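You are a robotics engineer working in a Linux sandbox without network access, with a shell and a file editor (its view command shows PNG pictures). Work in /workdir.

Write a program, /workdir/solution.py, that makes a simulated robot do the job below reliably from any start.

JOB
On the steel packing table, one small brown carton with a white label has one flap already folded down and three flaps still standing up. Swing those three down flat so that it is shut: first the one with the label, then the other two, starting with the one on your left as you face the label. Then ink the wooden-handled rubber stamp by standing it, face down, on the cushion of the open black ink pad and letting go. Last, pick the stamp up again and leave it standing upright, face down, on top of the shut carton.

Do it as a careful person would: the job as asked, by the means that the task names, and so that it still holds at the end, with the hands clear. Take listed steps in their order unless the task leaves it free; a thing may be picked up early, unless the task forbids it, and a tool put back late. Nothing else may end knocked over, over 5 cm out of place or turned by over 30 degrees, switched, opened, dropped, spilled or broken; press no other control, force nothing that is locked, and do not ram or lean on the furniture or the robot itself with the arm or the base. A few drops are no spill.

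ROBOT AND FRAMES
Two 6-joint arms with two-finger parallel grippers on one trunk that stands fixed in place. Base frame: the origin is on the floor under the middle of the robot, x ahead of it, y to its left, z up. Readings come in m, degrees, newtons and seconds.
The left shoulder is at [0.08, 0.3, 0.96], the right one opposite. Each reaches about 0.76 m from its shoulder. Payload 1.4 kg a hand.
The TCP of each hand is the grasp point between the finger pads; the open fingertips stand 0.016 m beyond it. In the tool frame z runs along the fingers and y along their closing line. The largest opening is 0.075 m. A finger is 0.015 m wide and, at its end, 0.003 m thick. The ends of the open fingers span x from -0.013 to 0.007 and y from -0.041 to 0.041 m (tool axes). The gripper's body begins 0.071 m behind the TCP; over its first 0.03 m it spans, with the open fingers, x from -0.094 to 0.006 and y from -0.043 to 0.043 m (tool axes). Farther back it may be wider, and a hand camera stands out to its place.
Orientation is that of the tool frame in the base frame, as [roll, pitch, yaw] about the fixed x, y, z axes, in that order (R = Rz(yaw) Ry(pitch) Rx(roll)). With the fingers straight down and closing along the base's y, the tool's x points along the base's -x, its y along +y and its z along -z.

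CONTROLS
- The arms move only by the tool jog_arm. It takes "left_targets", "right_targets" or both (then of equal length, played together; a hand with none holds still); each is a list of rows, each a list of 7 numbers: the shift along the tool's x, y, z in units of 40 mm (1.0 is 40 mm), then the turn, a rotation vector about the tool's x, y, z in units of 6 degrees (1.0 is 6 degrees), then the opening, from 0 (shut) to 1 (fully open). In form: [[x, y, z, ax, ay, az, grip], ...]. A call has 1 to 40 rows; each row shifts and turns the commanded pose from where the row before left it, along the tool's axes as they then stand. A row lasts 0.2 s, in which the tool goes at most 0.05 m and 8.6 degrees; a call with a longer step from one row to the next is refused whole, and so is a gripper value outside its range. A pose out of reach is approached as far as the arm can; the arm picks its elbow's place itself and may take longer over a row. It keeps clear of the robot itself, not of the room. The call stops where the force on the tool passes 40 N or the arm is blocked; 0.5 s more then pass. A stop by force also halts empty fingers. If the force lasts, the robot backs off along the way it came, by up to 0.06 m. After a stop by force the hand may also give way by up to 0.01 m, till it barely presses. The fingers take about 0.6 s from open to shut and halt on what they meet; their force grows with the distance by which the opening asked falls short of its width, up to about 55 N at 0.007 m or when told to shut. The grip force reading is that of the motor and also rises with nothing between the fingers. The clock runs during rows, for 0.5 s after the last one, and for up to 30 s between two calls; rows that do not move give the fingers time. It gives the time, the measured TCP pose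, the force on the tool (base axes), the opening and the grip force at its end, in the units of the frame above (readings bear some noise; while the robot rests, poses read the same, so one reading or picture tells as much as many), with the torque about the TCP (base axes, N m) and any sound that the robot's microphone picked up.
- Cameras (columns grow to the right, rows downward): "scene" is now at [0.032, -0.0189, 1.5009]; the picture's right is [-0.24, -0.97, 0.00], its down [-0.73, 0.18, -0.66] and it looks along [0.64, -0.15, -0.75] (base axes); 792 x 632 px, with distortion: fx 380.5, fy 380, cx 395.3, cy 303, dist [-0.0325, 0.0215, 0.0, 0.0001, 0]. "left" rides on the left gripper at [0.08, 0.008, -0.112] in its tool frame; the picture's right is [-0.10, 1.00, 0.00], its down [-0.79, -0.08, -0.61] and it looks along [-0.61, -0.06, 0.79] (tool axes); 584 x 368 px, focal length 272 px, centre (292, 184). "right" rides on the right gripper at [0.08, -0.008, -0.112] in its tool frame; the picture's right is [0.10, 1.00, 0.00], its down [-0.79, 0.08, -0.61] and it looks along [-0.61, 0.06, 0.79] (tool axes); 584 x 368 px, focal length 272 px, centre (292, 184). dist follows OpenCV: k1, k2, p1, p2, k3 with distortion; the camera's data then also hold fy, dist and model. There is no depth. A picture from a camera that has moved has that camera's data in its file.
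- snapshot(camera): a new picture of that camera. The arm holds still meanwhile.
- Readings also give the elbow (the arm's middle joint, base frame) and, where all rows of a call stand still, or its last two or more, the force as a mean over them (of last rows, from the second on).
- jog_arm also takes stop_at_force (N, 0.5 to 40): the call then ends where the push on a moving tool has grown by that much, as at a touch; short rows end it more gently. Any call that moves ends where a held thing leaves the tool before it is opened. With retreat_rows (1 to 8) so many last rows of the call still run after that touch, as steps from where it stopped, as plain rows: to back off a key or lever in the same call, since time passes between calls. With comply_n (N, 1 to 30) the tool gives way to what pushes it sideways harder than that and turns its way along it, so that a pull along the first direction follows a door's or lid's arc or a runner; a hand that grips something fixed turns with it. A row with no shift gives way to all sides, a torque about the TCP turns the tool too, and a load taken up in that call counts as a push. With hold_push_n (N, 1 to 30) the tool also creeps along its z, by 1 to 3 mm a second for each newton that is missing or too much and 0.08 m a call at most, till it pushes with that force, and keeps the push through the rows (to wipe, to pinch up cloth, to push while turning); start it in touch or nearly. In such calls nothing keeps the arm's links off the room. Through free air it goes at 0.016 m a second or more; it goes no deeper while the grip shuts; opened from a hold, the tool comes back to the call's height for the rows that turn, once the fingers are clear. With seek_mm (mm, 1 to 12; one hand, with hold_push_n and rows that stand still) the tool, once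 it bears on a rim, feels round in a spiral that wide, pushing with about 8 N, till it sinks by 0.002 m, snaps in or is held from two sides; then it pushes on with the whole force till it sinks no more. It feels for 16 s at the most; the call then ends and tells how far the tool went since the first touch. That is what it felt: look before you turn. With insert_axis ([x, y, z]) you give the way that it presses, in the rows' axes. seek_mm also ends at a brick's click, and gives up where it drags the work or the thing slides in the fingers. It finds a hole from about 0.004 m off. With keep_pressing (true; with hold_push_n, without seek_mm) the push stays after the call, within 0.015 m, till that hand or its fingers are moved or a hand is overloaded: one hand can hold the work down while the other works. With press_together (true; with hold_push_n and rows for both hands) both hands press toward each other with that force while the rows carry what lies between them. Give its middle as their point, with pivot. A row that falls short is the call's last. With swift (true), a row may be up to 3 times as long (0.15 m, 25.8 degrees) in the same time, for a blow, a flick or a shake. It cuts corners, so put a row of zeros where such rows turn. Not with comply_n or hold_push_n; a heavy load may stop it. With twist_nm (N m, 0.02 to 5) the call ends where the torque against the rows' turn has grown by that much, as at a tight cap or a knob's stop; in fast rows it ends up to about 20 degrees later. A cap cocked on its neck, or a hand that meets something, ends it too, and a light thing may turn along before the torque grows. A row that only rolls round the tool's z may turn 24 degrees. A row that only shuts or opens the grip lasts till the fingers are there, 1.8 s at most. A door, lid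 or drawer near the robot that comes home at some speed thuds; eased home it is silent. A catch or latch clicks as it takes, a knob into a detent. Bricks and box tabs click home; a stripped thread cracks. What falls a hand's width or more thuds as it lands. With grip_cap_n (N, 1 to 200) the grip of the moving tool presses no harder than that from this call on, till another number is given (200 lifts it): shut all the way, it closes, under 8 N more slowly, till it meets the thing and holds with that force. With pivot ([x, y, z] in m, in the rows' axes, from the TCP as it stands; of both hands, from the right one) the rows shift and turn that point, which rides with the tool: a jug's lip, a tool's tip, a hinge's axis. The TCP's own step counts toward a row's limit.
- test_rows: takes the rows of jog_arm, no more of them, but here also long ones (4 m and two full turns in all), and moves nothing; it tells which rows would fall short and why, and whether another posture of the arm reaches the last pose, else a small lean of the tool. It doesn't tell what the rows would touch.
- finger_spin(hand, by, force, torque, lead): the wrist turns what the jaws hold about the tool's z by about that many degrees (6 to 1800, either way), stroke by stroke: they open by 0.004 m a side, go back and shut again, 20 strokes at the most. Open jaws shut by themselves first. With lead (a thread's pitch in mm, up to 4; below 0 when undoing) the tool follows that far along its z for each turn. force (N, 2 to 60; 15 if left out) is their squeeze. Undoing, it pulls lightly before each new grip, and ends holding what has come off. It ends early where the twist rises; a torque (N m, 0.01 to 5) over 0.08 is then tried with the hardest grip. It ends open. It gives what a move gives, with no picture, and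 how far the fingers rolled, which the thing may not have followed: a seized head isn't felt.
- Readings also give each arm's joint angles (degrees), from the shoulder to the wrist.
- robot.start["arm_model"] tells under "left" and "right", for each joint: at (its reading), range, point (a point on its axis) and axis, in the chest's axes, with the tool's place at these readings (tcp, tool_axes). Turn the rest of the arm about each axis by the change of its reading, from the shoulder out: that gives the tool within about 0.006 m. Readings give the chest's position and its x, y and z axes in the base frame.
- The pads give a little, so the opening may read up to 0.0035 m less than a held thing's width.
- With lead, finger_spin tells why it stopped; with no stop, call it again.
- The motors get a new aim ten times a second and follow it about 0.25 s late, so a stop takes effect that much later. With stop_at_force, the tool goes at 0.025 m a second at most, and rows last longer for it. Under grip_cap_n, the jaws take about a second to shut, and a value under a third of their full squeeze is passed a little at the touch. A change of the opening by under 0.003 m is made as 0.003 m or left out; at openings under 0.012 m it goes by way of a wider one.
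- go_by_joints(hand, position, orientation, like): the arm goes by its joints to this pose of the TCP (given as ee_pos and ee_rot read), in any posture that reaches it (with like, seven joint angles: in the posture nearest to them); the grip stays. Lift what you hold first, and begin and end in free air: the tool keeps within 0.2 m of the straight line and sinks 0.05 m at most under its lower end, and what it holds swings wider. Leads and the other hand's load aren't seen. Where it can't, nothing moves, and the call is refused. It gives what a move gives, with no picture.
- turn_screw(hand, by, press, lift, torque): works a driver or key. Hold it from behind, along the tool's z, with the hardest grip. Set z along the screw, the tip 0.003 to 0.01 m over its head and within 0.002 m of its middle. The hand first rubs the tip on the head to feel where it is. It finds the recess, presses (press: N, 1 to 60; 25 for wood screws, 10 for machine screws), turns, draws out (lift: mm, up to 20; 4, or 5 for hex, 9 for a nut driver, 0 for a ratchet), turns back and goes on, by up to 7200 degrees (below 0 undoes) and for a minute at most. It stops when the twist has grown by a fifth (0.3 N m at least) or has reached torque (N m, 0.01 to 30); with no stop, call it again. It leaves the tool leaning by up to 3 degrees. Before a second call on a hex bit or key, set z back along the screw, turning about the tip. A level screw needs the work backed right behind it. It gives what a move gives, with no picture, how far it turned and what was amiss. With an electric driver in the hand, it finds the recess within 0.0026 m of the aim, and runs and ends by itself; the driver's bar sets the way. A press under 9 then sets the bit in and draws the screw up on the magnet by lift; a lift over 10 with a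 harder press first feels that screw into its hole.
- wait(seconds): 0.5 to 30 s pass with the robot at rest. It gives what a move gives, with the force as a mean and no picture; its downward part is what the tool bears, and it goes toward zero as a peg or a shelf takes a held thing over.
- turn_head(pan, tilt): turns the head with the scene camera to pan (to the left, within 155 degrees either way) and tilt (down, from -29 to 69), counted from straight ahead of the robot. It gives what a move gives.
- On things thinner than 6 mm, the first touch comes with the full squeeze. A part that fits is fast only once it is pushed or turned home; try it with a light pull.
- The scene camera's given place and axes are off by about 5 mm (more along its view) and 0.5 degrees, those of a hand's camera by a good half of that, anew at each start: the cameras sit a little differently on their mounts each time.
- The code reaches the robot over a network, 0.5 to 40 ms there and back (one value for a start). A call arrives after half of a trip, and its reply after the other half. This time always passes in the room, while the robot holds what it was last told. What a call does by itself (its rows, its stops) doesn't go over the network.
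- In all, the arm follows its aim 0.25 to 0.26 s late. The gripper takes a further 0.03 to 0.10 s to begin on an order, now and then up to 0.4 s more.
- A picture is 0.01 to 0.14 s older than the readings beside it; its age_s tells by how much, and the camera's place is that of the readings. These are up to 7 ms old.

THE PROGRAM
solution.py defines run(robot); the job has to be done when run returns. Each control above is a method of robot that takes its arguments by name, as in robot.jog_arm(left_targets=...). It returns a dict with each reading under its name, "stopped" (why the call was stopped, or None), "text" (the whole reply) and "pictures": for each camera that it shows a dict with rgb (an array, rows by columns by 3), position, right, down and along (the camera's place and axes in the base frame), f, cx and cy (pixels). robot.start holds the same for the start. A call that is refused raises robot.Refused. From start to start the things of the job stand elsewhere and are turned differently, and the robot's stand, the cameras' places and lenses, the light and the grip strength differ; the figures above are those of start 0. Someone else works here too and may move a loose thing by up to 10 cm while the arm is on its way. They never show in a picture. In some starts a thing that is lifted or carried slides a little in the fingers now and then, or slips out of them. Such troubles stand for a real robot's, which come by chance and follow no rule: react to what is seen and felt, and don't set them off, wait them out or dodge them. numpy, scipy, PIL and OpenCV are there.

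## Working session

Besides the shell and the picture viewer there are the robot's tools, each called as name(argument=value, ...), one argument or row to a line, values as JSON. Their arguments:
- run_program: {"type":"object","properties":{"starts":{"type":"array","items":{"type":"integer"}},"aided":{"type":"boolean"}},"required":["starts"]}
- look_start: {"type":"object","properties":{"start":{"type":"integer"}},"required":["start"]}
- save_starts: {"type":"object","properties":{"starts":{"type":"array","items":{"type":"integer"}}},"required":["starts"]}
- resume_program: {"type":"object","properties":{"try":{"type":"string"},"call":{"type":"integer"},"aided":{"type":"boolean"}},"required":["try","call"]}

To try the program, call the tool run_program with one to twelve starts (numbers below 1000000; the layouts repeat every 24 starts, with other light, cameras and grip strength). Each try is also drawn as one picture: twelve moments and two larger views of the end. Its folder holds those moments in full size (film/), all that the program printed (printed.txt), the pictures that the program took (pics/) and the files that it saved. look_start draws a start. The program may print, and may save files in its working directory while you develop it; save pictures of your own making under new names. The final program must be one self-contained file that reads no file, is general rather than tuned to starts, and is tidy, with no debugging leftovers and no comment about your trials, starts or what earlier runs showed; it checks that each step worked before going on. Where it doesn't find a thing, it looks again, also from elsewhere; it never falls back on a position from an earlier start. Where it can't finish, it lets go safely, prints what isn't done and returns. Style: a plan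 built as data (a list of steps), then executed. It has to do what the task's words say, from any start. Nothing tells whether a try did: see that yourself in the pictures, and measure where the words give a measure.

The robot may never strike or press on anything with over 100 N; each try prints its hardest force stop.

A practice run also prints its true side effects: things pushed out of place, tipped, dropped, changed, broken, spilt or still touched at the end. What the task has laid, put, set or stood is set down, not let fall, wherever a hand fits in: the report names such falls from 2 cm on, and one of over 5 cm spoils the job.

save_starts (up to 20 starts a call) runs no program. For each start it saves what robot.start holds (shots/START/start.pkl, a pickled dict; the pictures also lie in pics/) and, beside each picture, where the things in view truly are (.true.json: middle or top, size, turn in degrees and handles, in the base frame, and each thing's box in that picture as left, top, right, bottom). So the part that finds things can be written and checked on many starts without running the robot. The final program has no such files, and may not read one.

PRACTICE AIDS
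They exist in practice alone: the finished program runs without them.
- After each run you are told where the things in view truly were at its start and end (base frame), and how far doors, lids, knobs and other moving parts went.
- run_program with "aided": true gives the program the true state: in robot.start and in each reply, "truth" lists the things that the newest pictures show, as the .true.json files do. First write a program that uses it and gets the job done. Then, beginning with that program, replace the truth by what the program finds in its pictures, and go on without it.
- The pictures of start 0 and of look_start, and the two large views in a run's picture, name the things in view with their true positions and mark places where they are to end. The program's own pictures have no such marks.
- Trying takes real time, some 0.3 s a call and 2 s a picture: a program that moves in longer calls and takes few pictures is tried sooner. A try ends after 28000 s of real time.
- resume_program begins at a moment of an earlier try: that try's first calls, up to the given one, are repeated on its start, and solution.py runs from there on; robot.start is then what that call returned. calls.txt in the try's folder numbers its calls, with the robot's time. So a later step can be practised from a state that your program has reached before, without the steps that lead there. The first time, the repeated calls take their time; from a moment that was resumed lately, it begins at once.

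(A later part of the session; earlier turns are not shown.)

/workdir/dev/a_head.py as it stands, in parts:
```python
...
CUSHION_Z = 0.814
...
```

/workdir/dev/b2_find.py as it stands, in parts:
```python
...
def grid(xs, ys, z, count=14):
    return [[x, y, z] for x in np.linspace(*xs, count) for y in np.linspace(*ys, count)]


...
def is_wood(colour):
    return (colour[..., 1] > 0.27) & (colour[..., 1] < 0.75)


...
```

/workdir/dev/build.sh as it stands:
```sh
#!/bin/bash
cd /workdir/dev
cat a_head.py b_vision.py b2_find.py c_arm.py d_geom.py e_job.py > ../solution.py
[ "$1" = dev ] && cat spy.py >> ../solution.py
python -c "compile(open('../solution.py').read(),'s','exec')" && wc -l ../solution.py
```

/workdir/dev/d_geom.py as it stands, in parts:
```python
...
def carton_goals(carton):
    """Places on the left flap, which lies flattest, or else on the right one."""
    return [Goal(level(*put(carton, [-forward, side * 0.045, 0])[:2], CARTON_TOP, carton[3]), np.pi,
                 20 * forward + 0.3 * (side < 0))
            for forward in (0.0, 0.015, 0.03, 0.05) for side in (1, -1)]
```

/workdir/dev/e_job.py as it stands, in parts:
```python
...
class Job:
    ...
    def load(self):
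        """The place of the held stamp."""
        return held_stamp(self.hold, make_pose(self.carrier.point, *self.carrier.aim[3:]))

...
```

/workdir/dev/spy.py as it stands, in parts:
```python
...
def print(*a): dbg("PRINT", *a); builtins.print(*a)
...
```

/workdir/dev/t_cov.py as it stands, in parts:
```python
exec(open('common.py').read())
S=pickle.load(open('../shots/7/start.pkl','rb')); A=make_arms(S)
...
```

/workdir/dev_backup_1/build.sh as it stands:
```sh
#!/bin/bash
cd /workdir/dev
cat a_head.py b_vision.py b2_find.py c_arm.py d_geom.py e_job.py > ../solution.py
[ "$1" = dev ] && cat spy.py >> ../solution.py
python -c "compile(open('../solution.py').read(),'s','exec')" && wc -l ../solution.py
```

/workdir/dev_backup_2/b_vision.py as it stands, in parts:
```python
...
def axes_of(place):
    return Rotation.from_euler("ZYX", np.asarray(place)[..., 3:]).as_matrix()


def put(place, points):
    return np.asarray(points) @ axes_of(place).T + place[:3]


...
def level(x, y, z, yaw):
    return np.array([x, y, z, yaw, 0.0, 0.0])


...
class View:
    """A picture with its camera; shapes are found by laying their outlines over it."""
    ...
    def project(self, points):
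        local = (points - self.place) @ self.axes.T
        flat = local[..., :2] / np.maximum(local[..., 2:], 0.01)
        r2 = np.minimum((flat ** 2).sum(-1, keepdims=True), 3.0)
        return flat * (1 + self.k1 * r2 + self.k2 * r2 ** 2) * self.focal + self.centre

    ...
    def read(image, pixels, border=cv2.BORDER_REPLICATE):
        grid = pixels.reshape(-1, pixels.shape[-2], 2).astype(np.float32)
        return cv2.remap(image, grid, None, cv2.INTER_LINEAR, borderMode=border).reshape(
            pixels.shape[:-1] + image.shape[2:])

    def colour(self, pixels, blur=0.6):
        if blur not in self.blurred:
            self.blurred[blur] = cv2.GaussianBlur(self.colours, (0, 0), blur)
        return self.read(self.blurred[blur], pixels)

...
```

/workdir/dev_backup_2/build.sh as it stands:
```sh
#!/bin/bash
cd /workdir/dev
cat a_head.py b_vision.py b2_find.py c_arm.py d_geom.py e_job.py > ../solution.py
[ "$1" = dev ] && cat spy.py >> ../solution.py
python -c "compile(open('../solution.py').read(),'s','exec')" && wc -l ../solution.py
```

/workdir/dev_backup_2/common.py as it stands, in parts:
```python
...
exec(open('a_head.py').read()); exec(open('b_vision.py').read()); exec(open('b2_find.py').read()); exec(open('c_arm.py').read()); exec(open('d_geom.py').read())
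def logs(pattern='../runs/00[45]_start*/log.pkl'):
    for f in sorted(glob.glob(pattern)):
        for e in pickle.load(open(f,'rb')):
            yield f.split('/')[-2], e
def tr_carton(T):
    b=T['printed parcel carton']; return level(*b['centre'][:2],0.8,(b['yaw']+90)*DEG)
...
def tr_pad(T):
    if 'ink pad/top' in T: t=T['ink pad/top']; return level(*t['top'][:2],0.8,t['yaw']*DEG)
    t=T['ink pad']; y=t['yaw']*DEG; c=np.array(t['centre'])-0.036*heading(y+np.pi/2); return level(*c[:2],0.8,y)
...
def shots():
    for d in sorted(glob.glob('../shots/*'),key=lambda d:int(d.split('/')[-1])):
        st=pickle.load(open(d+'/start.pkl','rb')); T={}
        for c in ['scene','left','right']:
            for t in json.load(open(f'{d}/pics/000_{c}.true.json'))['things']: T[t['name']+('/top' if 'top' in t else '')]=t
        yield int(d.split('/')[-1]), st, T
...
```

```bash
cd /workdir/dev; ls ../runs/028_start213457/pics | head -8; ls ../runs/028_start213457; cat > t_ink.py <<'EOF'
import sys,os
exec(open('common.py').read())
from PIL import Image
truth={s%24:T for s,st,T in shots()}
tiles=[]
for d in sorted(glob.glob('../runs/'+sys.argv[1])):
    s=int(d.split('start')[1]); pad=tr_pad(truth[s%24]); seq=[]
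    for f in sorted(glob.glob(d+'/pics/*_scene.png')):
        j=json.load(open(f[:-4]+'.json')); j=j.get('camera',j) if isinstance(j.get('camera'),dict) else j
        j['rgb']=np.array(Image.open(f).convert('RGB')); v=View(j)
        c=np.round(v.project(pad[:3]+[0,0,0.035])).astype(int)
        st=level(*pad[:2],CUSHION_Z,pad[3]); 
        cols=v.colour(v.project(np.array(grid((-.03,.03),(-.02,.02),0.02,8))@axes_of(pad).T+pad[:3])[None])[0]
        grey=(np.abs(v.colour(v.project(put(pad,np.array(grid((-.12,.0),(-.12,.12),0.1,8))))[None])[0][:,0])).std()
        seq.append((os.path.basename(f)[:3],is_wood(cols).mean(),j['rgb'][c[1]-32:c[1]+32,c[0]-32:c[0]+32]))
    on=[k for k,q in enumerate(seq) if q[1]>0.25]
    # pictures taken with both hands at rest come in pairs (check, next survey); show the last such pair's second
    calls=[int(q[0]) for q in seq]
    pairs=[k for k in on if k-1 in on and calls[k]-calls[k-1]==1]
    for k in pairs or on[:1]:
        im=cv2.resize(seq[k][2],None,fx=4,fy=4,interpolation=cv2.INTER_CUBIC)
        cv2.putText(im,'%d #%s'%(s,seq[k][0]),(3,16),0,0.55,(255,0,0),2); tiles.append(im)
n=5
while len(tiles)%n: tiles.append(np.zeros_like(tiles[0]))
Image.fromarray(np.vstack([np.hstack(tiles[i:i+n]) for i in range(0,len(tiles),n)])).save('/tmp/ink.png')
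EOF
python t_ink.py '028*'
```

```text
000_left.json
000_left.png
000_right.json
000_right.png
000_scene.json
000_scene.png
008_scene.json
008_scene.png
calls.txt
film
film.png
pics
printed.txt
solution.py
```

View /tmp/ink.png

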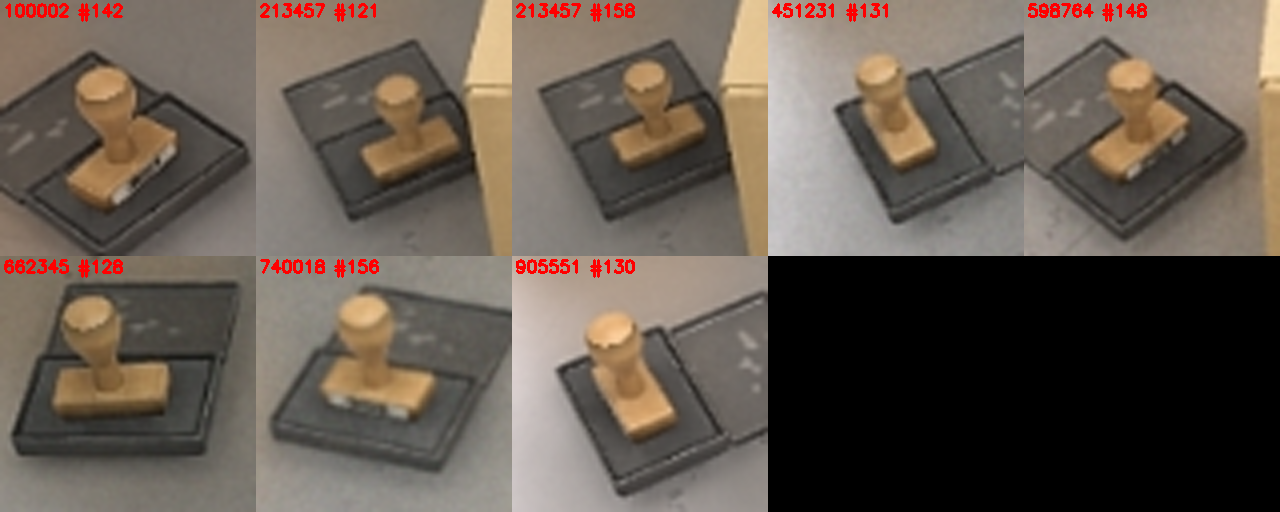

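```bash
cd /workdir/dev; cat > t_ink2.py <<'EOF'
import sys,os
exec(open('common.py').read())
from PIL import Image
truth={s%24:T for s,st,T in shots()}
tiles=[]
for d in sorted(glob.glob('../runs/'+sys.argv[1])):
    s=int(d.split('start')[1]); pad=tr_pad(truth[s%24]); fs=sorted(glob.glob(d+'/pics/*_scene.png'))
    calls=[int(os.path.basename(f)[:3]) for f in fs]
    # check + next survey are two scene pictures in a row; the last such pair precedes the final carry
    k=[k for k in range(1,len(fs)) if calls[k]-calls[k-1]==1][-1]
    for f,c3,half in ((fs[k],pad[:3]+[0,0,0.035],32),(fs[-1],tr_carton(truth[s%24])[:3]+[0,0,0.2],64)):
        j=json.load(open(f[:-4]+'.json')); j['rgb']=np.array(Image.open(f).convert('RGB')); v=View(j)
        c=np.round(v.project(c3)).astype(int)
        im=cv2.resize(j['rgb'][c[1]-half:c[1]+half,c[0]-half:c[0]+half],(192,192),interpolation=cv2.INTER_CUBIC)
        cv2.putText(im,'%d #%s'%(s,os.path.basename(f)[:3]),(3,14),0,0.45,(255,0,0),1); tiles.append(im)
n=8
while len(tiles)%n: tiles.append(np.zeros_like(tiles[0]))
Image.fromarray(np.vstack([np.hstack(tiles[i:i+n]) for i in range(0,len(tiles),n)])).save('/tmp/ink.png')
EOF
python t_ink2.py '028*'
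```

```text
(no output)
```

View /tmp/ink.png

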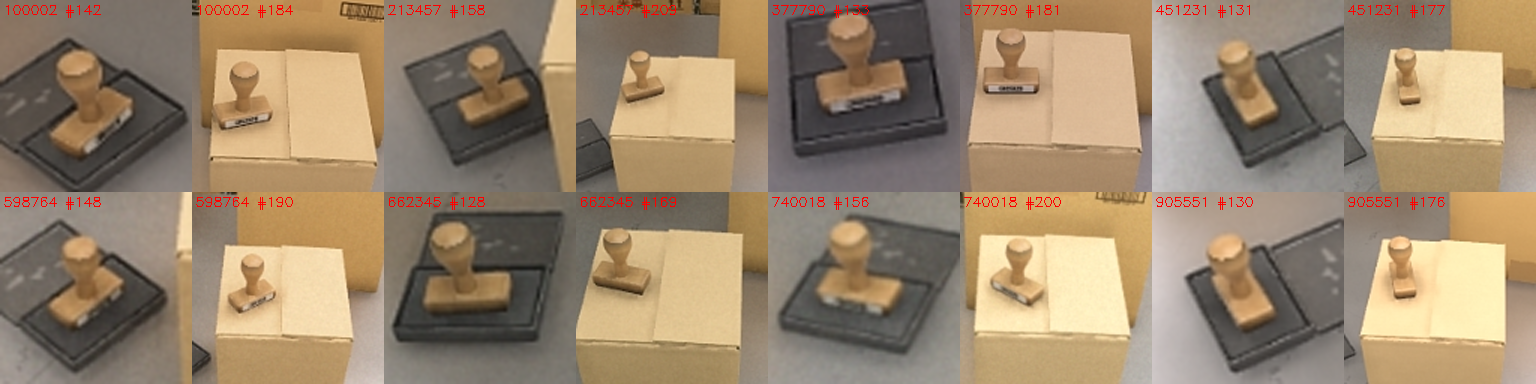

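```bash
cd /workdir/dev; sed -i 's/\[-forward, side \* 0.045, 0\]/[-forward, side * 0.035, 0]/' d_geom.py; grep -n "side \* 0.035, 0\]" d_geom.py; ./build.sh; cp ../solution.py final_v2.py; md5sum ../solution.py; python - <<'EOF'
import numpy as np
r=np.random.default_rng(7); print([int(24*r.integers(500,41000)+k) for k in r.permutation(24)])
EOF
```

```text
209:    return [Goal(level(*put(carton, [-forward, side * 0.035, 0])[:2], CARTON_TOP, carton[3]), np.pi,
1514 ../solution.py
2b4a3f434ee6960dd7f182fd97220e2c  ../solution.py
[782463, 692668, 616770, 343467, 973262, 465180, 221290, 833424, 167731, 845441, 607376, 123487, 54697, 444310, 46693, 149598, 512464, 955085, 465167, 797828, 903482, 812421, 623601, 441035]
```

run_program(
  starts=[782463,692668,616770,343467,973262,465180,221290,833424,167731,845441,607376,123487],
)

```text
start 782463: the program ran to its end; ended at 353 s after 171 calls; force stops 0; side effects: none; picture: runs/029_start782463/film.png
truly, at the start (base frame, m): printed parcel carton front flap middle [0.418, -0.14, 1.048], turned to -1.7 degrees (shut 90.0, open -10.0); printed parcel carton left flap middle [0.512, -0.048, 1.049], turned to -0.0 degrees (shut 90.0, open -10.0); printed parcel carton right flap middle [0.52, -0.225, 1.049], turned to -1.0 degrees (shut 90.0, open -10.0); rubber stamp middle [0.389, 0.107, 0.839], turned -72.0 degrees; ink pad top [0.564, 0.109, 0.814], turned -90.0 degrees; printed parcel carton middle [0.516, -0.136, 0.901], turned -88.0 degrees; snack catalogue middle [0.404, 0.334, 0.811], turned -88.0 degrees; snack catalogue middle [0.404, 0.331, 0.807], turned -87.0 degrees; snack catalogue middle [0.404, 0.328, 0.802], turned -85.0 degrees; can of sweet red beans middle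 [0.558, -0.134, 0.861], turned -90.0 degrees; printed parcel carton back flap middle [0.563, -0.134, 0.999], turned to 90.0 degrees (shut 90.0, open -10.0); ink pad middle [0.6, 0.109, 0.808], turned -90.0 degrees; long parcel carton left flap middle [0.482, -0.564, 1.049], turned to 1.4 degrees (shut 90.0, open -10.0); long parcel carton middle [0.489, -0.651, 0.901], turned -85.0 degrees; long parcel carton front flap middle [0.379, -0.66, 1.047], turned to -10.0 degrees (shut 90.0, open -10.0); long parcel carton back flap middle [0.598, -0.642, 1.048], turned to -7.0 degrees (shut 90.0, open -10.0)
truly, at the end (base frame, m): printed parcel carton front flap middle [0.469, -0.138, 0.998], turned to 90.9 degrees (shut 90.0, open -10.0); printed parcel carton left flap middle [0.515, -0.095, 1.002], turned to 90.2 degrees (shut 90.0, open -10.0); printed parcel carton right flap middle [0.518, -0.177, 1.003], turned to 88.2 degrees (shut 90.0, open -10.0); rubber stamp middle [0.498, -0.103, 1.044], turned -110.0 degrees; ink pad top [0.564, 0.109, 0.814], turned -90.0 degrees; printed parcel carton middle [0.516, -0.136, 0.901], turned -88.0 degrees; long parcel carton front flap middle [0.379, -0.66, 1.047], turned to -10.0 degrees (shut 90.0, open -10.0); long parcel carton left flap middle [0.482, -0.564, 1.049], turned to 1.4 degrees (shut 90.0, open -10.0); long parcel carton middle [0.489, -0.651, 0.901], turned -85.0 degrees; snack catalogue middle [0.404, 0.334, 0.811], turned -88.0 degrees; snack catalogue middle [0.404, 0.331, 0.807], turned -87.0 degrees; snack catalogue middle [0.404, 0.328, 0.802], turned -85.0 degrees; long parcel carton back flap middle [0.598, -0.642, 1.048], turned to -7.0 degrees (shut 90.0, open -10.0); chocolate bar middle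 [0.43, 0.84, 0.807], turned 0.0 degrees
truly, parts that move: printed parcel carton front flap turns from 90 (shut) to -10 (open) degrees: -1.7 at the start, -1.7 to 90.9 on the way, 90.9 at the end; printed parcel carton left flap turns from 90 (shut) to -10 (open) degrees: -0 at the start, -0 to 90.2 on the way, 90.2 at the end; printed parcel carton right flap turns from 90 (shut) to -10 (open) degrees: -1 at the start, -1 to 88.3 on the way, 88.2 at the end; printed parcel carton back flap turns from 90 (shut) to -10 (open) degrees: 90 at the start, 90 to 90.3 on the way, 90.3 at the end; long parcel carton left flap turns from 90 (shut) to -10 (open) degrees: 1.4 at the start, 1.4 to 1.4 on the way, 1.4 at the end; long parcel carton front flap turns from 90 (shut) to -10 (open) degrees: -10 at the start, -10 to -10 on the way, -10 at the end; long parcel carton back flap turns from 90 (shut) to -10 (open) degrees: -7 at the start, -7 to -7 on the way, -7 at the end; long parcel carton right flap turns from 90 (shut) to -10 (open) degrees: 0 at the start, 0 to 0 on the way, 0 at the end
The carton is shut and the inked stamp stands on it.

start 692668: the program ran to its end; ended at 343 s after 166 calls; force stops 0; side effects: none; picture: runs/029_start692668/film.png
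truly, at the start (base frame, m): printed parcel carton front flap middle [0.468, -0.186, 1.048], turned to -1.7 degrees (shut 90.0, open -10.0); printed parcel carton left flap middle [0.562, -0.094, 1.049], turned to -0.0 degrees (shut 90.0, open -10.0); printed parcel carton right flap middle [0.57, -0.271, 1.049], turned to -1.0 degrees (shut 90.0, open -10.0); rubber stamp middle [0.466, -0.023, 0.839], turned 31.0 degrees; ink pad top [0.614, 0.064, 0.814], turned -90.0 degrees; printed parcel carton middle [0.566, -0.182, 0.901], turned -88.0 degrees; snack catalogue middle [0.454, 0.289, 0.811], turned -88.0 degrees; snack catalogue middle [0.454, 0.286, 0.807], turned -87.0 degrees; snack catalogue middle [0.454, 0.283, 0.802], turned -85.0 degrees; ink pad middle [0.65, 0.064, 0.808], turned -90.0 degrees; printed parcel carton back flap middle [0.613, -0.18, 0.999], turned to 90.0 degrees (shut 90.0, open -10.0); long parcel carton left flap middle [0.532, -0.564, 1.049], turned to 1.4 degrees (shut 90.0, open -10.0); long parcel carton front flap middle [0.429, -0.66, 1.047], turned to -10.0 degrees (shut 90.0, open -10.0); long parcel carton middle [0.539, -0.651, 0.901], turned -85.0 degrees
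truly, at the end (base frame, m): printed parcel carton front flap middle [0.519, -0.184, 0.998], turned to 91.0 degrees (shut 90.0, open -10.0); printed parcel carton left flap middle [0.565, -0.141, 1.002], turned to 90.2 degrees (shut 90.0, open -10.0); printed parcel carton right flap middle [0.568, -0.223, 1.004], turned to 88.1 degrees (shut 90.0, open -10.0); rubber stamp middle [0.557, -0.142, 1.042], turned 74.0 degrees; ink pad top [0.614, 0.064, 0.814], turned -90.0 degrees; printed parcel carton middle [0.566, -0.182, 0.901], turned -88.0 degrees; long parcel carton front flap middle [0.429, -0.66, 1.047], turned to -10.0 degrees (shut 90.0, open -10.0); long parcel carton left flap middle [0.532, -0.564, 1.049], turned to 1.4 degrees (shut 90.0, open -10.0); long parcel carton middle [0.539, -0.651, 0.901], turned -85.0 degrees; snack catalogue middle [0.454, 0.289, 0.811], turned -88.0 degrees; snack catalogue middle [0.454, 0.286, 0.807], turned -87.0 degrees; snack catalogue middle [0.454, 0.283, 0.802], turned -85.0 degrees; long parcel carton right flap middle [0.547, -0.739, 1.049], turned to 0.0 degrees (shut 90.0, open -10.0)
truly, parts that move: printed parcel carton front flap turns from 90 (shut) to -10 (open) degrees: -1.7 at the start, -1.7 to 91 on the way, 91 at the end; printed parcel carton left flap turns from 90 (shut) to -10 (open) degrees: -0 at the start, -0 to 90.2 on the way, 90.2 at the end; printed parcel carton right flap turns from 90 (shut) to -10 (open) degrees: -1 at the start, -1 to 88.2 on the way, 88.1 at the end; printed parcel carton back flap turns from 90 (shut) to -10 (open) degrees: 90 at the start, 90 to 90.2 on the way, 90.2 at the end; long parcel carton left flap turns from 90 (shut) to -10 (open) degrees: 1.4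 at the start, 1.4 to 1.4 on the way, 1.4 at the end; long parcel carton front flap turns from 90 (shut) to -10 (open) degrees: -10 at the start, -10 to -10 on the way, -10 at the end; long parcel carton right flap turns from 90 (shut) to -10 (open) degrees: 0 at the start, 0 to 0 on the way, 0 at the end; rice cracker case front flap turns from 90 (shut) to -10 (open) degrees: 97.2 at the start, 97.2 to 97.2 on the way, 97.2 at the end
The carton is shut and the inked stamp stands on it.

start 616770: the program ran to its end; ended at 349 s after 169 calls; force stops 0; side effects: none; picture: runs/029_start616770/film.png
truly, at the start (base frame, m): printed parcel carton front flap middle [0.518, -0.039, 1.048], turned to -1.7 degrees (shut 90.0, open -10.0); printed parcel carton left flap middle [0.612, 0.053, 1.049], turned to -0.0 degrees (shut 90.0, open -10.0); printed parcel carton right flap middle [0.62, -0.124, 1.049], turned to -1.0 degrees (shut 90.0, open -10.0); rubber stamp middle [0.563, 0.239, 0.839], turned 4.0 degrees; ink pad top [0.705, 0.315, 0.814], turned -35.0 degrees; printed parcel carton middle [0.616, -0.035, 0.901], turned -88.0 degrees; snack catalogue middle [0.504, 0.429, 0.802], turned -85.0 degrees; snack catalogue middle [0.504, 0.432, 0.807], turned -87.0 degrees; snack catalogue middle [0.504, 0.435, 0.811], turned -88.0 degrees; ink pad middle [0.726, 0.345, 0.808], turned -35.0 degrees; long parcel carton left flap middle [0.482, -0.614, 1.049], turned to 1.4 degrees (shut 90.0, open -10.0); printed parcel carton back flap middle [0.663, -0.033, 0.999], turned to 90.0 degrees (shut 90.0, open -10.0); long parcel carton middle [0.489, -0.701, 0.901], turned -85.0 degrees
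truly, at the end (base frame, m): printed parcel carton front flap middle [0.569, -0.037, 0.996], turned to 93.6 degrees (shut 90.0, open -10.0); printed parcel carton left flap middle [0.615, 0.006, 1.002], turned to 90.2 degrees (shut 90.0, open -10.0); printed parcel carton right flap middle [0.618, -0.076, 1.004], turned to 88.1 degrees (shut 90.0, open -10.0); rubber stamp middle [0.603, 0.01, 1.042], turned -70.0 degrees; ink pad top [0.705, 0.315, 0.814], turned -35.0 degrees; printed parcel carton middle [0.616, -0.035, 0.901], turned -88.0 degrees; long parcel carton front flap middle [0.379, -0.71, 1.047], turned to -10.0 degrees (shut 90.0, open -10.0); long parcel carton left flap middle [0.482, -0.614, 1.049], turned to 1.4 degrees (shut 90.0, open -10.0); long parcel carton middle [0.489, -0.701, 0.901], turned -85.0 degrees; snack catalogue middle [0.504, 0.435, 0.811], turned -88.0 degrees; snack catalogue middle [0.504, 0.432, 0.807], turned -87.0 degrees; snack catalogue middle [0.504, 0.429, 0.802], turned -85.0 degrees; chocolate bar middle [0.43, 0.79, 0.807], turned 0.0 degrees; long parcel carton back flap middle [0.598, -0.692, 1.048], turned to -7.0 degrees (shut 90.0, open -10.0); chocolate bar middle [0.43, 0.89, 0.807], turned 0.0 degrees
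truly, parts that move: printed parcel carton front flap turns from 90 (shut) to -10 (open) degrees: -1.7 at the start, -1.7 to 93.6 on the way, 93.6 at the end; printed parcel carton left flap turns from 90 (shut) to -10 (open) degrees: -0 at the start, -0 to 90.2 on the way, 90.2 at the end; printed parcel carton right flap turns from 90 (shut) to -10 (open) degrees: -1 at the start, -1 to 88.2 on the way, 88.1 at the end; long parcel carton left flap turns from 90 (shut) to -10 (open) degrees: 1.4 at the start, 1.4 to 1.4 on the way, 1.4 at the end; printed parcel carton back flap turns from 90 (shut) to -10 (open) degrees: 90 at the start, 90 to 90.3 on the way, 90.3 at the end; long parcel carton back flap turns from 90 (shut) to -10 (open) degrees: -7 at the start, -7 to -7 on the way, -7 at the end; rice cracker case front flap turns from 90 (shut) to -10 (open) degrees: 97.2 at the start, 97.2 to 97.2 on the way, 97.2 at the end; rice cracker case right flap turns from 90 (shut) to -10 (open) degrees: 26.9 at the start, 26.9 to 26.9 on the way, 26.9 at the end
The carton is shut and the inked stamp stands on it.

start 343467: the program ran to its end; ended at 340 s after 161 calls; force stops 0; side effects: none; picture: runs/029_start343467/film.png
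truly, at the start (base frame, m): printed parcel carton front flap middle [0.468, 0.151, 1.048], turned to -1.7 degrees (shut 90.0, open -10.0); printed parcel carton left flap middle [0.562, 0.243, 1.049], turned to -0.0 degrees (shut 90.0, open -10.0); printed parcel carton right flap middle [0.57, 0.066, 1.049], turned to -1.0 degrees (shut 90.0, open -10.0); rubber stamp middle [0.484, 0.351, 0.839], turned 175.0 degrees; ink pad top [0.677, 0.361, 0.814], turned -23.0 degrees; printed parcel carton middle [0.566, 0.155, 0.901], turned -88.0 degrees; printed parcel carton back flap middle [0.613, 0.157, 0.999], turned to 90.0 degrees (shut 90.0, open -10.0); snack catalogue middle [0.454, 0.62, 0.802], turned -85.0 degrees; snack catalogue middle [0.454, 0.623, 0.807], turned -87.0 degrees; snack catalogue middle [0.454, 0.626, 0.811], turned -88.0 degrees; ink pad middle [0.691, 0.394, 0.808], turned -23.0 degrees; long parcel carton middle [0.539, -0.701, 0.901], turned -85.0 degrees
truly, at the end (base frame, m): printed parcel carton front flap middle [0.519, 0.153, 0.998], turned to 91.4 degrees (shut 90.0, open -10.0); printed parcel carton left flap middle [0.565, 0.196, 1.002], turned to 90.2 degrees (shut 90.0, open -10.0); printed parcel carton right flap middle [0.568, 0.114, 1.003], turned to 88.2 degrees (shut 90.0, open -10.0); rubber stamp middle [0.559, 0.193, 1.042], turned 141.0 degrees; ink pad top [0.677, 0.361, 0.814], turned -23.0 degrees; printed parcel carton middle [0.566, 0.155, 0.901], turned -88.0 degrees; long parcel carton front flap middle [0.429, -0.71, 1.047], turned to -10.0 degrees (shut 90.0, open -10.0); snack catalogue middle [0.454, 0.626, 0.811], turned -88.0 degrees; snack catalogue middle [0.454, 0.623, 0.807], turned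 -87.0 degrees; snack catalogue middle [0.454, 0.62, 0.802], turned -85.0 degrees; long parcel carton left flap middle [0.532, -0.614, 1.049], turned to 1.4 degrees (shut 90.0, open -10.0); long parcel carton middle [0.539, -0.701, 0.901], turned -85.0 degrees; chocolate bar middle [0.48, 0.79, 0.807], turned 0.0 degrees
truly, parts that move: printed parcel carton front flap turns from 90 (shut) to -10 (open) degrees: -1.7 at the start, -1.7 to 91.4 on the way, 91.4 at the end; printed parcel carton left flap turns from 90 (shut) to -10 (open) degrees: -0 at the start, -0 to 90.2 on the way, 90.2 at the end; printed parcel carton right flap turns from 90 (shut) to -10 (open) degrees: -1 at the start, -1 to 88.2 on the way, 88.2 at the end; printed parcel carton back flap turns from 90 (shut) to -10 (open) degrees: 90 at the start, 90 to 90.2 on the way, 90.2 at the end; long parcel carton left flap turns from 90 (shut) to -10 (open) degrees: 1.4 at the start, 1.4 to 1.4 on the way, 1.4 at the end; rice cracker case front flap turns from 90 (shut) to -10 (open) degrees: 97.2 at the start, 97.2 to 97.2 on the way, 97.2 at the end; half packed parcel carton left flap turns from 90 (shut) to -10 (open) degrees: -6.2 at the start, -6.2 to -6.2 on the way, -6.2 at the end; half packed parcel carton front flap turns from 90 (shut) to -10 (open) degrees: -2.2 at the start, -2.2 to -2.2 on the way, -2.2 at the end
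The carton is shut and the inked stamp stands on it.

start 973262: the program ran to its end; ended at 445 s after 212 calls; force stops 0; side effects: none; picture: runs/029_start973262/film.png
truly, at the start (base frame, m): printed parcel carton front flap middle [0.418, -0.205, 1.048], turned to -1.7 degrees (shut 90.0, open -10.0); printed parcel carton left flap middle [0.512, -0.113, 1.049], turned to -0.0 degrees (shut 90.0, open -10.0); printed parcel carton right flap middle [0.52, -0.29, 1.049], turned to -1.0 degrees (shut 90.0, open -10.0); rubber stamp middle [0.389, -0.056, 0.839], turned -140.0 degrees; ink pad top [0.564, 0.044, 0.814], turned -90.0 degrees; printed parcel carton middle [0.516, -0.201, 0.901], turned -88.0 degrees; snack catalogue middle [0.404, 0.269, 0.811], turned -88.0 degrees; snack catalogue middle [0.404, 0.266, 0.807], turned -87.0 degrees; snack catalogue middle [0.404, 0.263, 0.802], turned -85.0 degrees; can of sweet red beans middle [0.558, -0.199, 0.861], turned -90.0 degrees; long parcel carton left flap middle [0.482, -0.614, 1.049], turned to 1.4 degrees (shut 90.0, open -10.0); printed parcel carton back flap middle [0.563, -0.199, 0.999], turned to 90.0 degrees (shut 90.0, open -10.0); long parcel carton middle [0.489, -0.701, 0.901], turned -85.0 degrees; ink pad middle [0.6, 0.044, 0.808], turned -90.0 degrees; long parcel carton front flap middle [0.379, -0.71, 1.047], turned to -10.0 degrees (shut 90.0, open -10.0); long parcel carton back flap middle [0.598, -0.692, 1.048], turned to -7.0 degrees (shut 90.0, open -10.0)
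truly, at the end (base frame, m): printed parcel carton front flap middle [0.469, -0.203, 0.996], turned to 93.2 degrees (shut 90.0, open -10.0); printed parcel carton left flap middle [0.515, -0.16, 1.002], turned to 90.2 degrees (shut 90.0, open -10.0); printed parcel carton right flap middle [0.518, -0.242, 1.003], turned to 88.2 degrees (shut 90.0, open -10.0); rubber stamp middle [0.522, -0.165, 1.042], turned -111.0 degrees; ink pad top [0.564, 0.044, 0.814], turned -90.0 degrees; printed parcel carton middle [0.516, -0.201, 0.901], turned -88.0 degrees; long parcel carton front flap middle [0.379, -0.71, 1.047], turned to -10.0 degrees (shut 90.0, open -10.0); long parcel carton left flap middle [0.482, -0.614, 1.049], turned to 1.4 degrees (shut 90.0, open -10.0); long parcel carton middle [0.489, -0.701, 0.901], turned -85.0 degrees; snack catalogue middle [0.404, 0.269, 0.811], turned -88.0 degrees; long parcel carton right flap middle [0.497, -0.789, 1.049], turned to 0.0 degrees (shut 90.0, open -10.0); snack catalogue middle [0.404, 0.266, 0.807], turned -87.0 degrees; snack catalogue middle [0.404, 0.263, 0.802], turned -85.0 degrees; chocolate bar middle [0.43, 0.79, 0.807], turned 0.0 degrees; long parcel carton back flap middle [0.598, -0.692, 1.048], turned to -7.0 degrees (shut 90.0, open -10.0)
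truly, parts that move: printed parcel carton front flap turns from 90 (shut) to -10 (open) degrees: -1.7 at the start, -1.7 to 93.2 on the way, 93.2 at the end; printed parcel carton left flap turns from 90 (shut) to -10 (open) degrees: -0 at the start, -0 to 90.2 on the way, 90.2 at the end; printed parcel carton right flap turns from 90 (shut) to -10 (open) degrees: -1 at the start, -1 to 88.2 on the way, 88.2 at the end; long parcel carton left flap turns from 90 (shut) to -10 (open) degrees: 1.4 at the start, 1.4 to 1.4 on the way, 1.4 at the end; printed parcel carton back flap turns from 90 (shut) to -10 (open) degrees: 90 at the start, 90 to 90.2 on the way, 90.2 at the end; long parcel carton front flap turns from 90 (shut) to -10 (open) degrees: -10 at the start, -10 to -10 on the way, -10 at the end; long parcel carton back flap turns from 90 (shut) to -10 (open) degrees: -7 at the start, -7 to -7 on the way, -7 at the end; long parcel carton right flap turns from 90 (shut) to -10 (open) degrees: 0 at the start, 0 to 0 on the way, 0 at the end
stand the stamp on the ink pad's cushion: not yet done
The carton is shut and the inked stamp stands on it.

start 465180: the program ran to its end; ended at 348 s after 188 calls; force stops 0; side effects: none; picture: runs/029_start465180/film.png
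truly, at the start (base frame, m): printed parcel carton front flap middle [0.518, -0.006, 1.048], turned to -1.7 degrees (shut 90.0, open -10.0); printed parcel carton left flap middle [0.612, 0.086, 1.049], turned to -0.0 degrees (shut 90.0, open -10.0); printed parcel carton right flap middle [0.62, -0.091, 1.049], turned to -1.0 degrees (shut 90.0, open -10.0); rubber stamp middle [0.467, 0.294, 0.839], turned -6.0 degrees; ink pad top [0.627, 0.175, 0.814], turned -38.0 degrees; printed parcel carton middle [0.616, -0.002, 0.901], turned -88.0 degrees; snack catalogue middle [0.504, 0.462, 0.802], turned -85.0 degrees; snack catalogue middle [0.504, 0.465, 0.807], turned -87.0 degrees; snack catalogue middle [0.504, 0.468, 0.811], turned -88.0 degrees; ink pad middle [0.649, 0.203, 0.808], turned -38.0 degrees; long parcel carton left flap middle [0.582, -0.614, 1.049], turned to 1.4 degrees (shut 90.0, open -10.0); printed parcel carton back flap middle [0.663, 0.0, 0.999], turned to 90.0 degrees (shut 90.0, open -10.0); long parcel carton middle [0.589, -0.701, 0.901], turned -85.0 degrees
truly, at the end (base frame, m): printed parcel carton front flap middle [0.569, -0.004, 0.998], turned to 91.0 degrees (shut 90.0, open -10.0); printed parcel carton left flap middle [0.614, 0.039, 1.002], turned to 90.2 degrees (shut 90.0, open -10.0); printed parcel carton right flap middle [0.618, -0.043, 1.003], turned to 88.2 degrees (shut 90.0, open -10.0); rubber stamp middle [0.59, 0.035, 1.042], turned -57.0 degrees; ink pad top [0.627, 0.175, 0.814], turned -38.0 degrees; printed parcel carton middle [0.616, -0.002, 0.901], turned -88.0 degrees; long parcel carton front flap middle [0.479, -0.71, 1.047], turned to -10.0 degrees (shut 90.0, open -10.0); snack catalogue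 middle [0.504, 0.468, 0.811], turned -88.0 degrees; snack catalogue middle [0.504, 0.465, 0.807], turned -87.0 degrees; snack catalogue middle [0.504, 0.462, 0.802], turned -85.0 degrees; long parcel carton left flap middle [0.582, -0.614, 1.049], turned to 1.4 degrees (shut 90.0, open -10.0); long parcel carton middle [0.589, -0.701, 0.901], turned -85.0 degrees; chocolate bar middle [0.53, 0.79, 0.807], turned 0.0 degrees
truly, parts that move: printed parcel carton front flap turns from 90 (shut) to -10 (open) degrees: -1.7 at the start, -1.7 to 91 on the way, 91 at the end; printed parcel carton left flap turns from 90 (shut) to -10 (open) degrees: -0 at the start, -0 to 90.2 on the way, 90.2 at the end; printed parcel carton right flap turns from 90 (shut) to -10 (open) degrees: -1 at the start, -1 to 88.2 on the way, 88.2 at the end; long parcel carton left flap turns from 90 (shut) to -10 (open) degrees: 1.4 at the start, 1.4 to 1.4 on the way, 1.4 at the end; printed parcel carton back flap turns from 90 (shut) to -10 (open) degrees: 90 at the start, 90 to 90.3 on the way, 90.3 at the end; rice cracker case front flap turns from 90 (shut) to -10 (open) degrees: 97.2 at the start, 97.2 to 97.2 on the way, 97.2 at the end; long parcel carton front flap turns from 90 (shut) to -10 (open) degrees: -10 at the start, -10 to -10 on the way, -10 at the end
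The carton is shut and the inked stamp stands on it.

start 221290: the program ran to its end; ended at 337 s after 153 calls; force stops 0; side effects: none; picture: runs/029_start221290/film.png
truly, at the start (base frame, m): printed parcel carton front flap middle [0.468, -0.197, 1.048], turned to -1.7 degrees (shut 90.0, open -10.0); printed parcel carton left flap middle [0.562, -0.105, 1.049], turned to -0.0 degrees (shut 90.0, open -10.0); printed parcel carton right flap middle [0.57, -0.282, 1.049], turned to -1.0 degrees (shut 90.0, open -10.0); rubber stamp middle [0.522, 0.099, 0.839], turned -160.0 degrees; ink pad top [0.676, 0.091, 0.814], turned -19.0 degrees; printed parcel carton middle [0.566, -0.193, 0.901], turned -88.0 degrees; snack catalogue middle [0.454, 0.278, 0.811], turned -88.0 degrees; snack catalogue middle [0.454, 0.275, 0.807], turned -87.0 degrees; snack catalogue middle [0.454, 0.272, 0.802], turned -85.0 degrees; printed parcel carton back flap middle [0.613, -0.191, 0.999], turned to 90.0 degrees (shut 90.0, open -10.0); ink pad middle [0.688, 0.125, 0.808], turned -19.0 degrees
truly, at the end (base frame, m): printed parcel carton front flap middle [0.519, -0.195, 0.996], turned to 93.4 degrees (shut 90.0, open -10.0); printed parcel carton left flap middle [0.565, -0.152, 1.002], turned to 90.2 degrees (shut 90.0, open -10.0); printed parcel carton right flap middle [0.568, -0.234, 1.003], turned to 88.2 degrees (shut 90.0, open -10.0); rubber stamp middle [0.554, -0.152, 1.042], turned 149.0 degrees; ink pad top [0.676, 0.091, 0.814], turned -19.0 degrees; printed parcel carton middle [0.567, -0.193, 0.901], turned -88.0 degrees; long parcel carton front flap middle [0.429, -0.76, 1.047], turned to -10.0 degrees (shut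 90.0, open -10.0); long parcel carton left flap middle [0.532, -0.664, 1.049], turned to 1.4 degrees (shut 90.0, open -10.0); chocolate bar middle [0.48, 0.74, 0.807], turned 0.0 degrees; snack catalogue middle [0.454, 0.278, 0.811], turned -88.0 degrees; snack catalogue middle [0.454, 0.275, 0.807], turned -87.0 degrees; snack catalogue middle [0.454, 0.272, 0.802], turned -85.0 degrees; long parcel carton middle [0.539, -0.751, 0.901], turned -85.0 degrees; chocolate bar middle [0.48, 0.84, 0.807], turned 0.0 degrees
truly, parts that move: printed parcel carton front flap turns from 90 (shut) to -10 (open) degrees: -1.7 at the start, -1.7 to 93.4 on the way, 93.4 at the end; printed parcel carton left flap turns from 90 (shut) to -10 (open) degrees: -0 at the start, -0 to 90.3 on the way, 90.2 at the end; printed parcel carton right flap turns from 90 (shut) to -10 (open) degrees: -1 at the start, -1 to 88.4 on the way, 88.2 at the end; printed parcel carton back flap turns from 90 (shut) to -10 (open) degrees: 90 at the start, 90 to 90.2 on the way, 90.2 at the end; long parcel carton left flap turns from 90 (shut) to -10 (open) degrees: 1.4 at the start, 1.4 to 1.4 on the way, 1.4 at the end; long parcel carton front flap turns from 90 (shut) to -10 (open) degrees: -10 at the start, -10 to -10 on the way, -10 at the end; rice cracker case front flap turns from 90 (shut) to -10 (open) degrees: 97.2 at the start, 97.2 to 97.2 on the way, 97.2 at the end; long parcel carton back flap turns from 90 (shut) to -10 (open) degrees: -7 at the start, -7 to -7 on the way, -7 at the end
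The carton is shut and the inked stamp stands on it.

start 833424: the program ran to its end; ended at 347 s after 163 calls; force stops 0; side effects: none; picture: runs/029_start833424/film.png
truly, at the start (base frame, m): printed parcel carton front flap middle [0.418, -0.287, 1.048], turned to -1.7 degrees (shut 90.0, open -10.0); printed parcel carton left flap middle [0.512, -0.195, 1.049], turned to -0.0 degrees (shut 90.0, open -10.0); printed parcel carton right flap middle [0.52, -0.372, 1.049], turned to -1.0 degrees (shut 90.0, open -10.0); rubber stamp middle [0.41, -0.118, 0.839], turned -29.0 degrees; ink pad top [0.564, -0.038, 0.814], turned -90.0 degrees; printed parcel carton middle [0.516, -0.283, 0.901], turned -88.0 degrees; snack catalogue middle [0.404, 0.187, 0.811], turned -88.0 degrees; snack catalogue middle [0.404, 0.184, 0.807], turned -87.0 degrees; snack catalogue middle [0.404, 0.181, 0.802], turned -85.0 degrees; long parcel carton left flap middle [0.482, -0.664, 1.049], turned to 1.4 degrees (shut 90.0, open -10.0); long parcel carton front flap middle [0.379, -0.76, 1.047], turned to -10.0 degrees (shut 90.0, open -10.0); printed parcel carton back flap middle [0.563, -0.281, 0.999], turned to 90.0 degrees (shut 90.0, open -10.0); can of sweet red beans middle [0.558, -0.281, 0.861], turned -90.0 degrees; long parcel carton middle [0.489, -0.751, 0.901], turned -85.0 degrees
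truly, at the end (base frame, m): printed parcel carton front flap middle [0.469, -0.285, 0.998], turned to 90.7 degrees (shut 90.0, open -10.0); printed parcel carton left flap middle [0.515, -0.242, 1.002], turned to 90.2 degrees (shut 90.0, open -10.0); printed parcel carton right flap middle [0.518, -0.324, 1.004], turned to 88.1 degrees (shut 90.0, open -10.0); rubber stamp middle [0.519, -0.241, 1.042], turned -104.0 degrees; ink pad top [0.564, -0.038, 0.814], turned -90.0 degrees; printed parcel carton middle [0.516, -0.283, 0.901], turned -88.0 degrees; long parcel carton front flap middle [0.379, -0.76, 1.047], turned to -10.0 degrees (shut 90.0, open -10.0); long parcel carton left flap middle [0.482, -0.664, 1.049], turned to 1.4 degrees (shut 90.0, open -10.0); chocolate bar middle [0.43, 0.74, 0.807], turned 0.0 degrees; long parcel carton middle [0.489, -0.751, 0.901], turned -85.0 degrees; chocolate bar middle [0.43, 0.84, 0.807], turned 0.0 degrees; long parcel carton back flap middle [0.598, -0.742, 1.048], turned to -7.0 degrees (shut 90.0, open -10.0)
truly, parts that move: printed parcel carton front flap turns from 90 (shut) to -10 (open) degrees: -1.7 at the start, -1.7 to 90.7 on the way, 90.7 at the end; printed parcel carton left flap turns from 90 (shut) to -10 (open) degrees: -0 at the start, -0 to 90.2 on the way, 90.2 at the end; printed parcel carton right flap turns from 90 (shut) to -10 (open) degrees: -1 at the start, -1 to 88.2 on the way, 88.1 at the end; long parcel carton left flap turns from 90 (shut) to -10 (open) degrees: 1.4 at the start, 1.4 to 1.4 on the way, 1.4 at the end; long parcel carton front flap turns from 90 (shut) to -10 (open) degrees: -10 at the start, -10 to -10 on the way, -10 at the end; printed parcel carton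 back flap turns from 90 (shut) to -10 (open) degrees: 90 at the start, 90 to 90.2 on the way, 90.2 at the end; long parcel carton back flap turns from 90 (shut) to -10 (open) degrees: -7 at the start, -7 to -7 on the way, -7 at the end; long parcel carton right flap turns from 90 (shut) to -10 (open) degrees: 0 at the start, 0 to 0 on the way, 0 at the end
The carton is shut and the inked stamp stands on it.

start 167731: the program ran to its end; ended at 351 s after 168 calls; force stops 0; side effects: none; picture: runs/029_start167731/film.png
truly, at the start (base frame, m): printed parcel carton front flap middle [0.474, -0.143, 1.048], turned to -1.7 degrees (shut 90.0, open -10.0); printed parcel carton left flap middle [0.566, -0.048, 1.049], turned to 0.0 degrees (shut 90.0, open -10.0); printed parcel carton right flap middle [0.579, -0.225, 1.049], turned to -1.0 degrees (shut 90.0, open -10.0); rubber stamp middle [0.532, 0.147, 0.839], turned -92.0 degrees; ink pad top [0.712, 0.206, 0.814], turned -168.0 degrees; printed parcel carton middle [0.572, -0.136, 0.901], turned -86.0 degrees; snack catalogue middle [0.454, 0.334, 0.811], turned -88.0 degrees; snack catalogue middle [0.454, 0.331, 0.807], turned -87.0 degrees; snack catalogue middle [0.454, 0.328, 0.802], turned -85.0 degrees; printed parcel carton back flap middle [0.619, -0.132, 0.999], turned to 90.0 degrees (shut 90.0, open -10.0); ink pad middle [0.719, 0.171, 0.808], turned -168.0 degrees; long parcel carton left flap middle [0.532, -0.664, 1.049], turned to 1.4 degrees (shut 90.0, open -10.0)
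truly, at the end (base frame, m): printed parcel carton front flap middle [0.525, -0.139, 0.998], turned to 91.3 degrees (shut 90.0, open -10.0); printed parcel carton left flap middle [0.569, -0.095, 1.002], turned to 90.2 degrees (shut 90.0, open -10.0); printed parcel carton right flap middle [0.575, -0.177, 1.003], turned to 88.2 degrees (shut 90.0, open -10.0); rubber stamp middle [0.563, -0.098, 1.042], turned 162.0 degrees; ink pad top [0.712, 0.207, 0.814], turned -168.0 degrees; printed parcel carton middle [0.572, -0.136, 0.901], turned -86.0 degrees; long parcel carton left flap middle [0.532, -0.664, 1.049], turned to 1.4 degrees (shut 90.0, open -10.0); snack catalogue middle [0.454, 0.334, 0.811], turned -88.0 degrees; snack catalogue middle [0.454, 0.331, 0.807], turned -87.0 degrees; snack catalogue middle [0.454, 0.328, 0.802], turned -85.0 degrees; chocolate bar middle [0.48, 0.74, 0.807], turned 0.0 degrees; long parcel carton middle [0.539, -0.751, 0.901], turned -85.0 degrees; chocolate bar middle [0.48, 0.84, 0.807], turned 0.0 degrees
truly, parts that move: printed parcel carton front flap turns from 90 (shut) to -10 (open) degrees: -1.7 at the start, -1.7 to 91.3 on the way, 91.3 at the end; printed parcel carton left flap turns from 90 (shut) to -10 (open) degrees: 0 at the start, 0 to 90.2 on the way, 90.2 at the end; printed parcel carton right flap turns from 90 (shut) to -10 (open) degrees: -1 at the start, -1 to 88.2 on the way, 88.2 at the end; printed parcel carton back flap turns from 90 (shut) to -10 (open) degrees: 90 at the start, 90 to 90.3 on the way, 90.3 at the end; long parcel carton left flap turns from 90 (shut) to -10 (open) degrees: 1.4 at the start, 1.4 to 1.4 on the way, 1.4 at the end; long parcel carton front flap turns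 from 90 (shut) to -10 (open) degrees: -10 at the start, -10 to -10 on the way, -10 at the end; rice cracker case front flap turns from 90 (shut) to -10 (open) degrees: 97.2 at the start, 97.2 to 97.2 on the way, 97.2 at the end; half packed parcel carton front flap turns from 90 (shut) to -10 (open) degrees: -2.2 at the start, -2.2 to -2.2 on the way, -2.2 at the end
The carton is shut and the inked stamp stands on it.

start 845441: the program ran to its end; ended at 335 s after 147 calls; force stops 0; side effects: none; picture: runs/029_start845441/film.png
truly, at the start (base frame, m): printed parcel carton front flap middle [0.468, 0.094, 1.048], turned to -1.7 degrees (shut 90.0, open -10.0); printed parcel carton left flap middle [0.562, 0.186, 1.049], turned to -0.0 degrees (shut 90.0, open -10.0); printed parcel carton right flap middle [0.57, 0.009, 1.049], turned to -1.0 degrees (shut 90.0, open -10.0); rubber stamp middle [0.571, 0.319, 0.839], turned 148.0 degrees; ink pad top [0.695, 0.361, 0.814], turned -84.0 degrees; printed parcel carton middle [0.566, 0.098, 0.901], turned -88.0 degrees; snack catalogue middle [0.454, 0.563, 0.802], turned -85.0 degrees; snack catalogue middle [0.454, 0.566, 0.807], turned -87.0 degrees; snack catalogue middle [0.454, 0.569, 0.811], turned -88.0 degrees; printed parcel carton back flap middle [0.613, 0.1, 0.999], turned to 90.0 degrees (shut 90.0, open -10.0); ink pad middle [0.731, 0.365, 0.808], turned -84.0 degrees
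truly, at the end (base frame, m): printed parcel carton front flap middle [0.519, 0.096, 0.998], turned to 91.1 degrees (shut 90.0, open -10.0); printed parcel carton left flap middle [0.565, 0.139, 1.002], turned to 90.2 degrees (shut 90.0, open -10.0); printed parcel carton right flap middle [0.568, 0.057, 1.003], turned to 88.2 degrees (shut 90.0, open -10.0); rubber stamp middle [0.563, 0.139, 1.042], turned 79.0 degrees; ink pad top [0.695, 0.361, 0.814], turned -84.0 degrees; printed parcel carton middle [0.566, 0.098, 0.901], turned -88.0 degrees; snack catalogue middle [0.454, 0.569, 0.811], turned -88.0 degrees; snack catalogue middle [0.454, 0.566, 0.807], turned -87.0 degrees; snack catalogue middle [0.454, 0.563, 0.802], turned -85.0 degrees; long parcel carton left flap middle [0.532, -0.664, 1.049], turned to 1.4 degrees (shut 90.0, open -10.0); chocolate bar middle [0.48, 0.74, 0.807], turned 0.0 degrees; long parcel carton middle [0.539, -0.751, 0.901], turned -85.0 degrees; long parcel carton right flap middle [0.547, -0.839, 1.049], turned to 0.0 degrees (shut 90.0, open -10.0)
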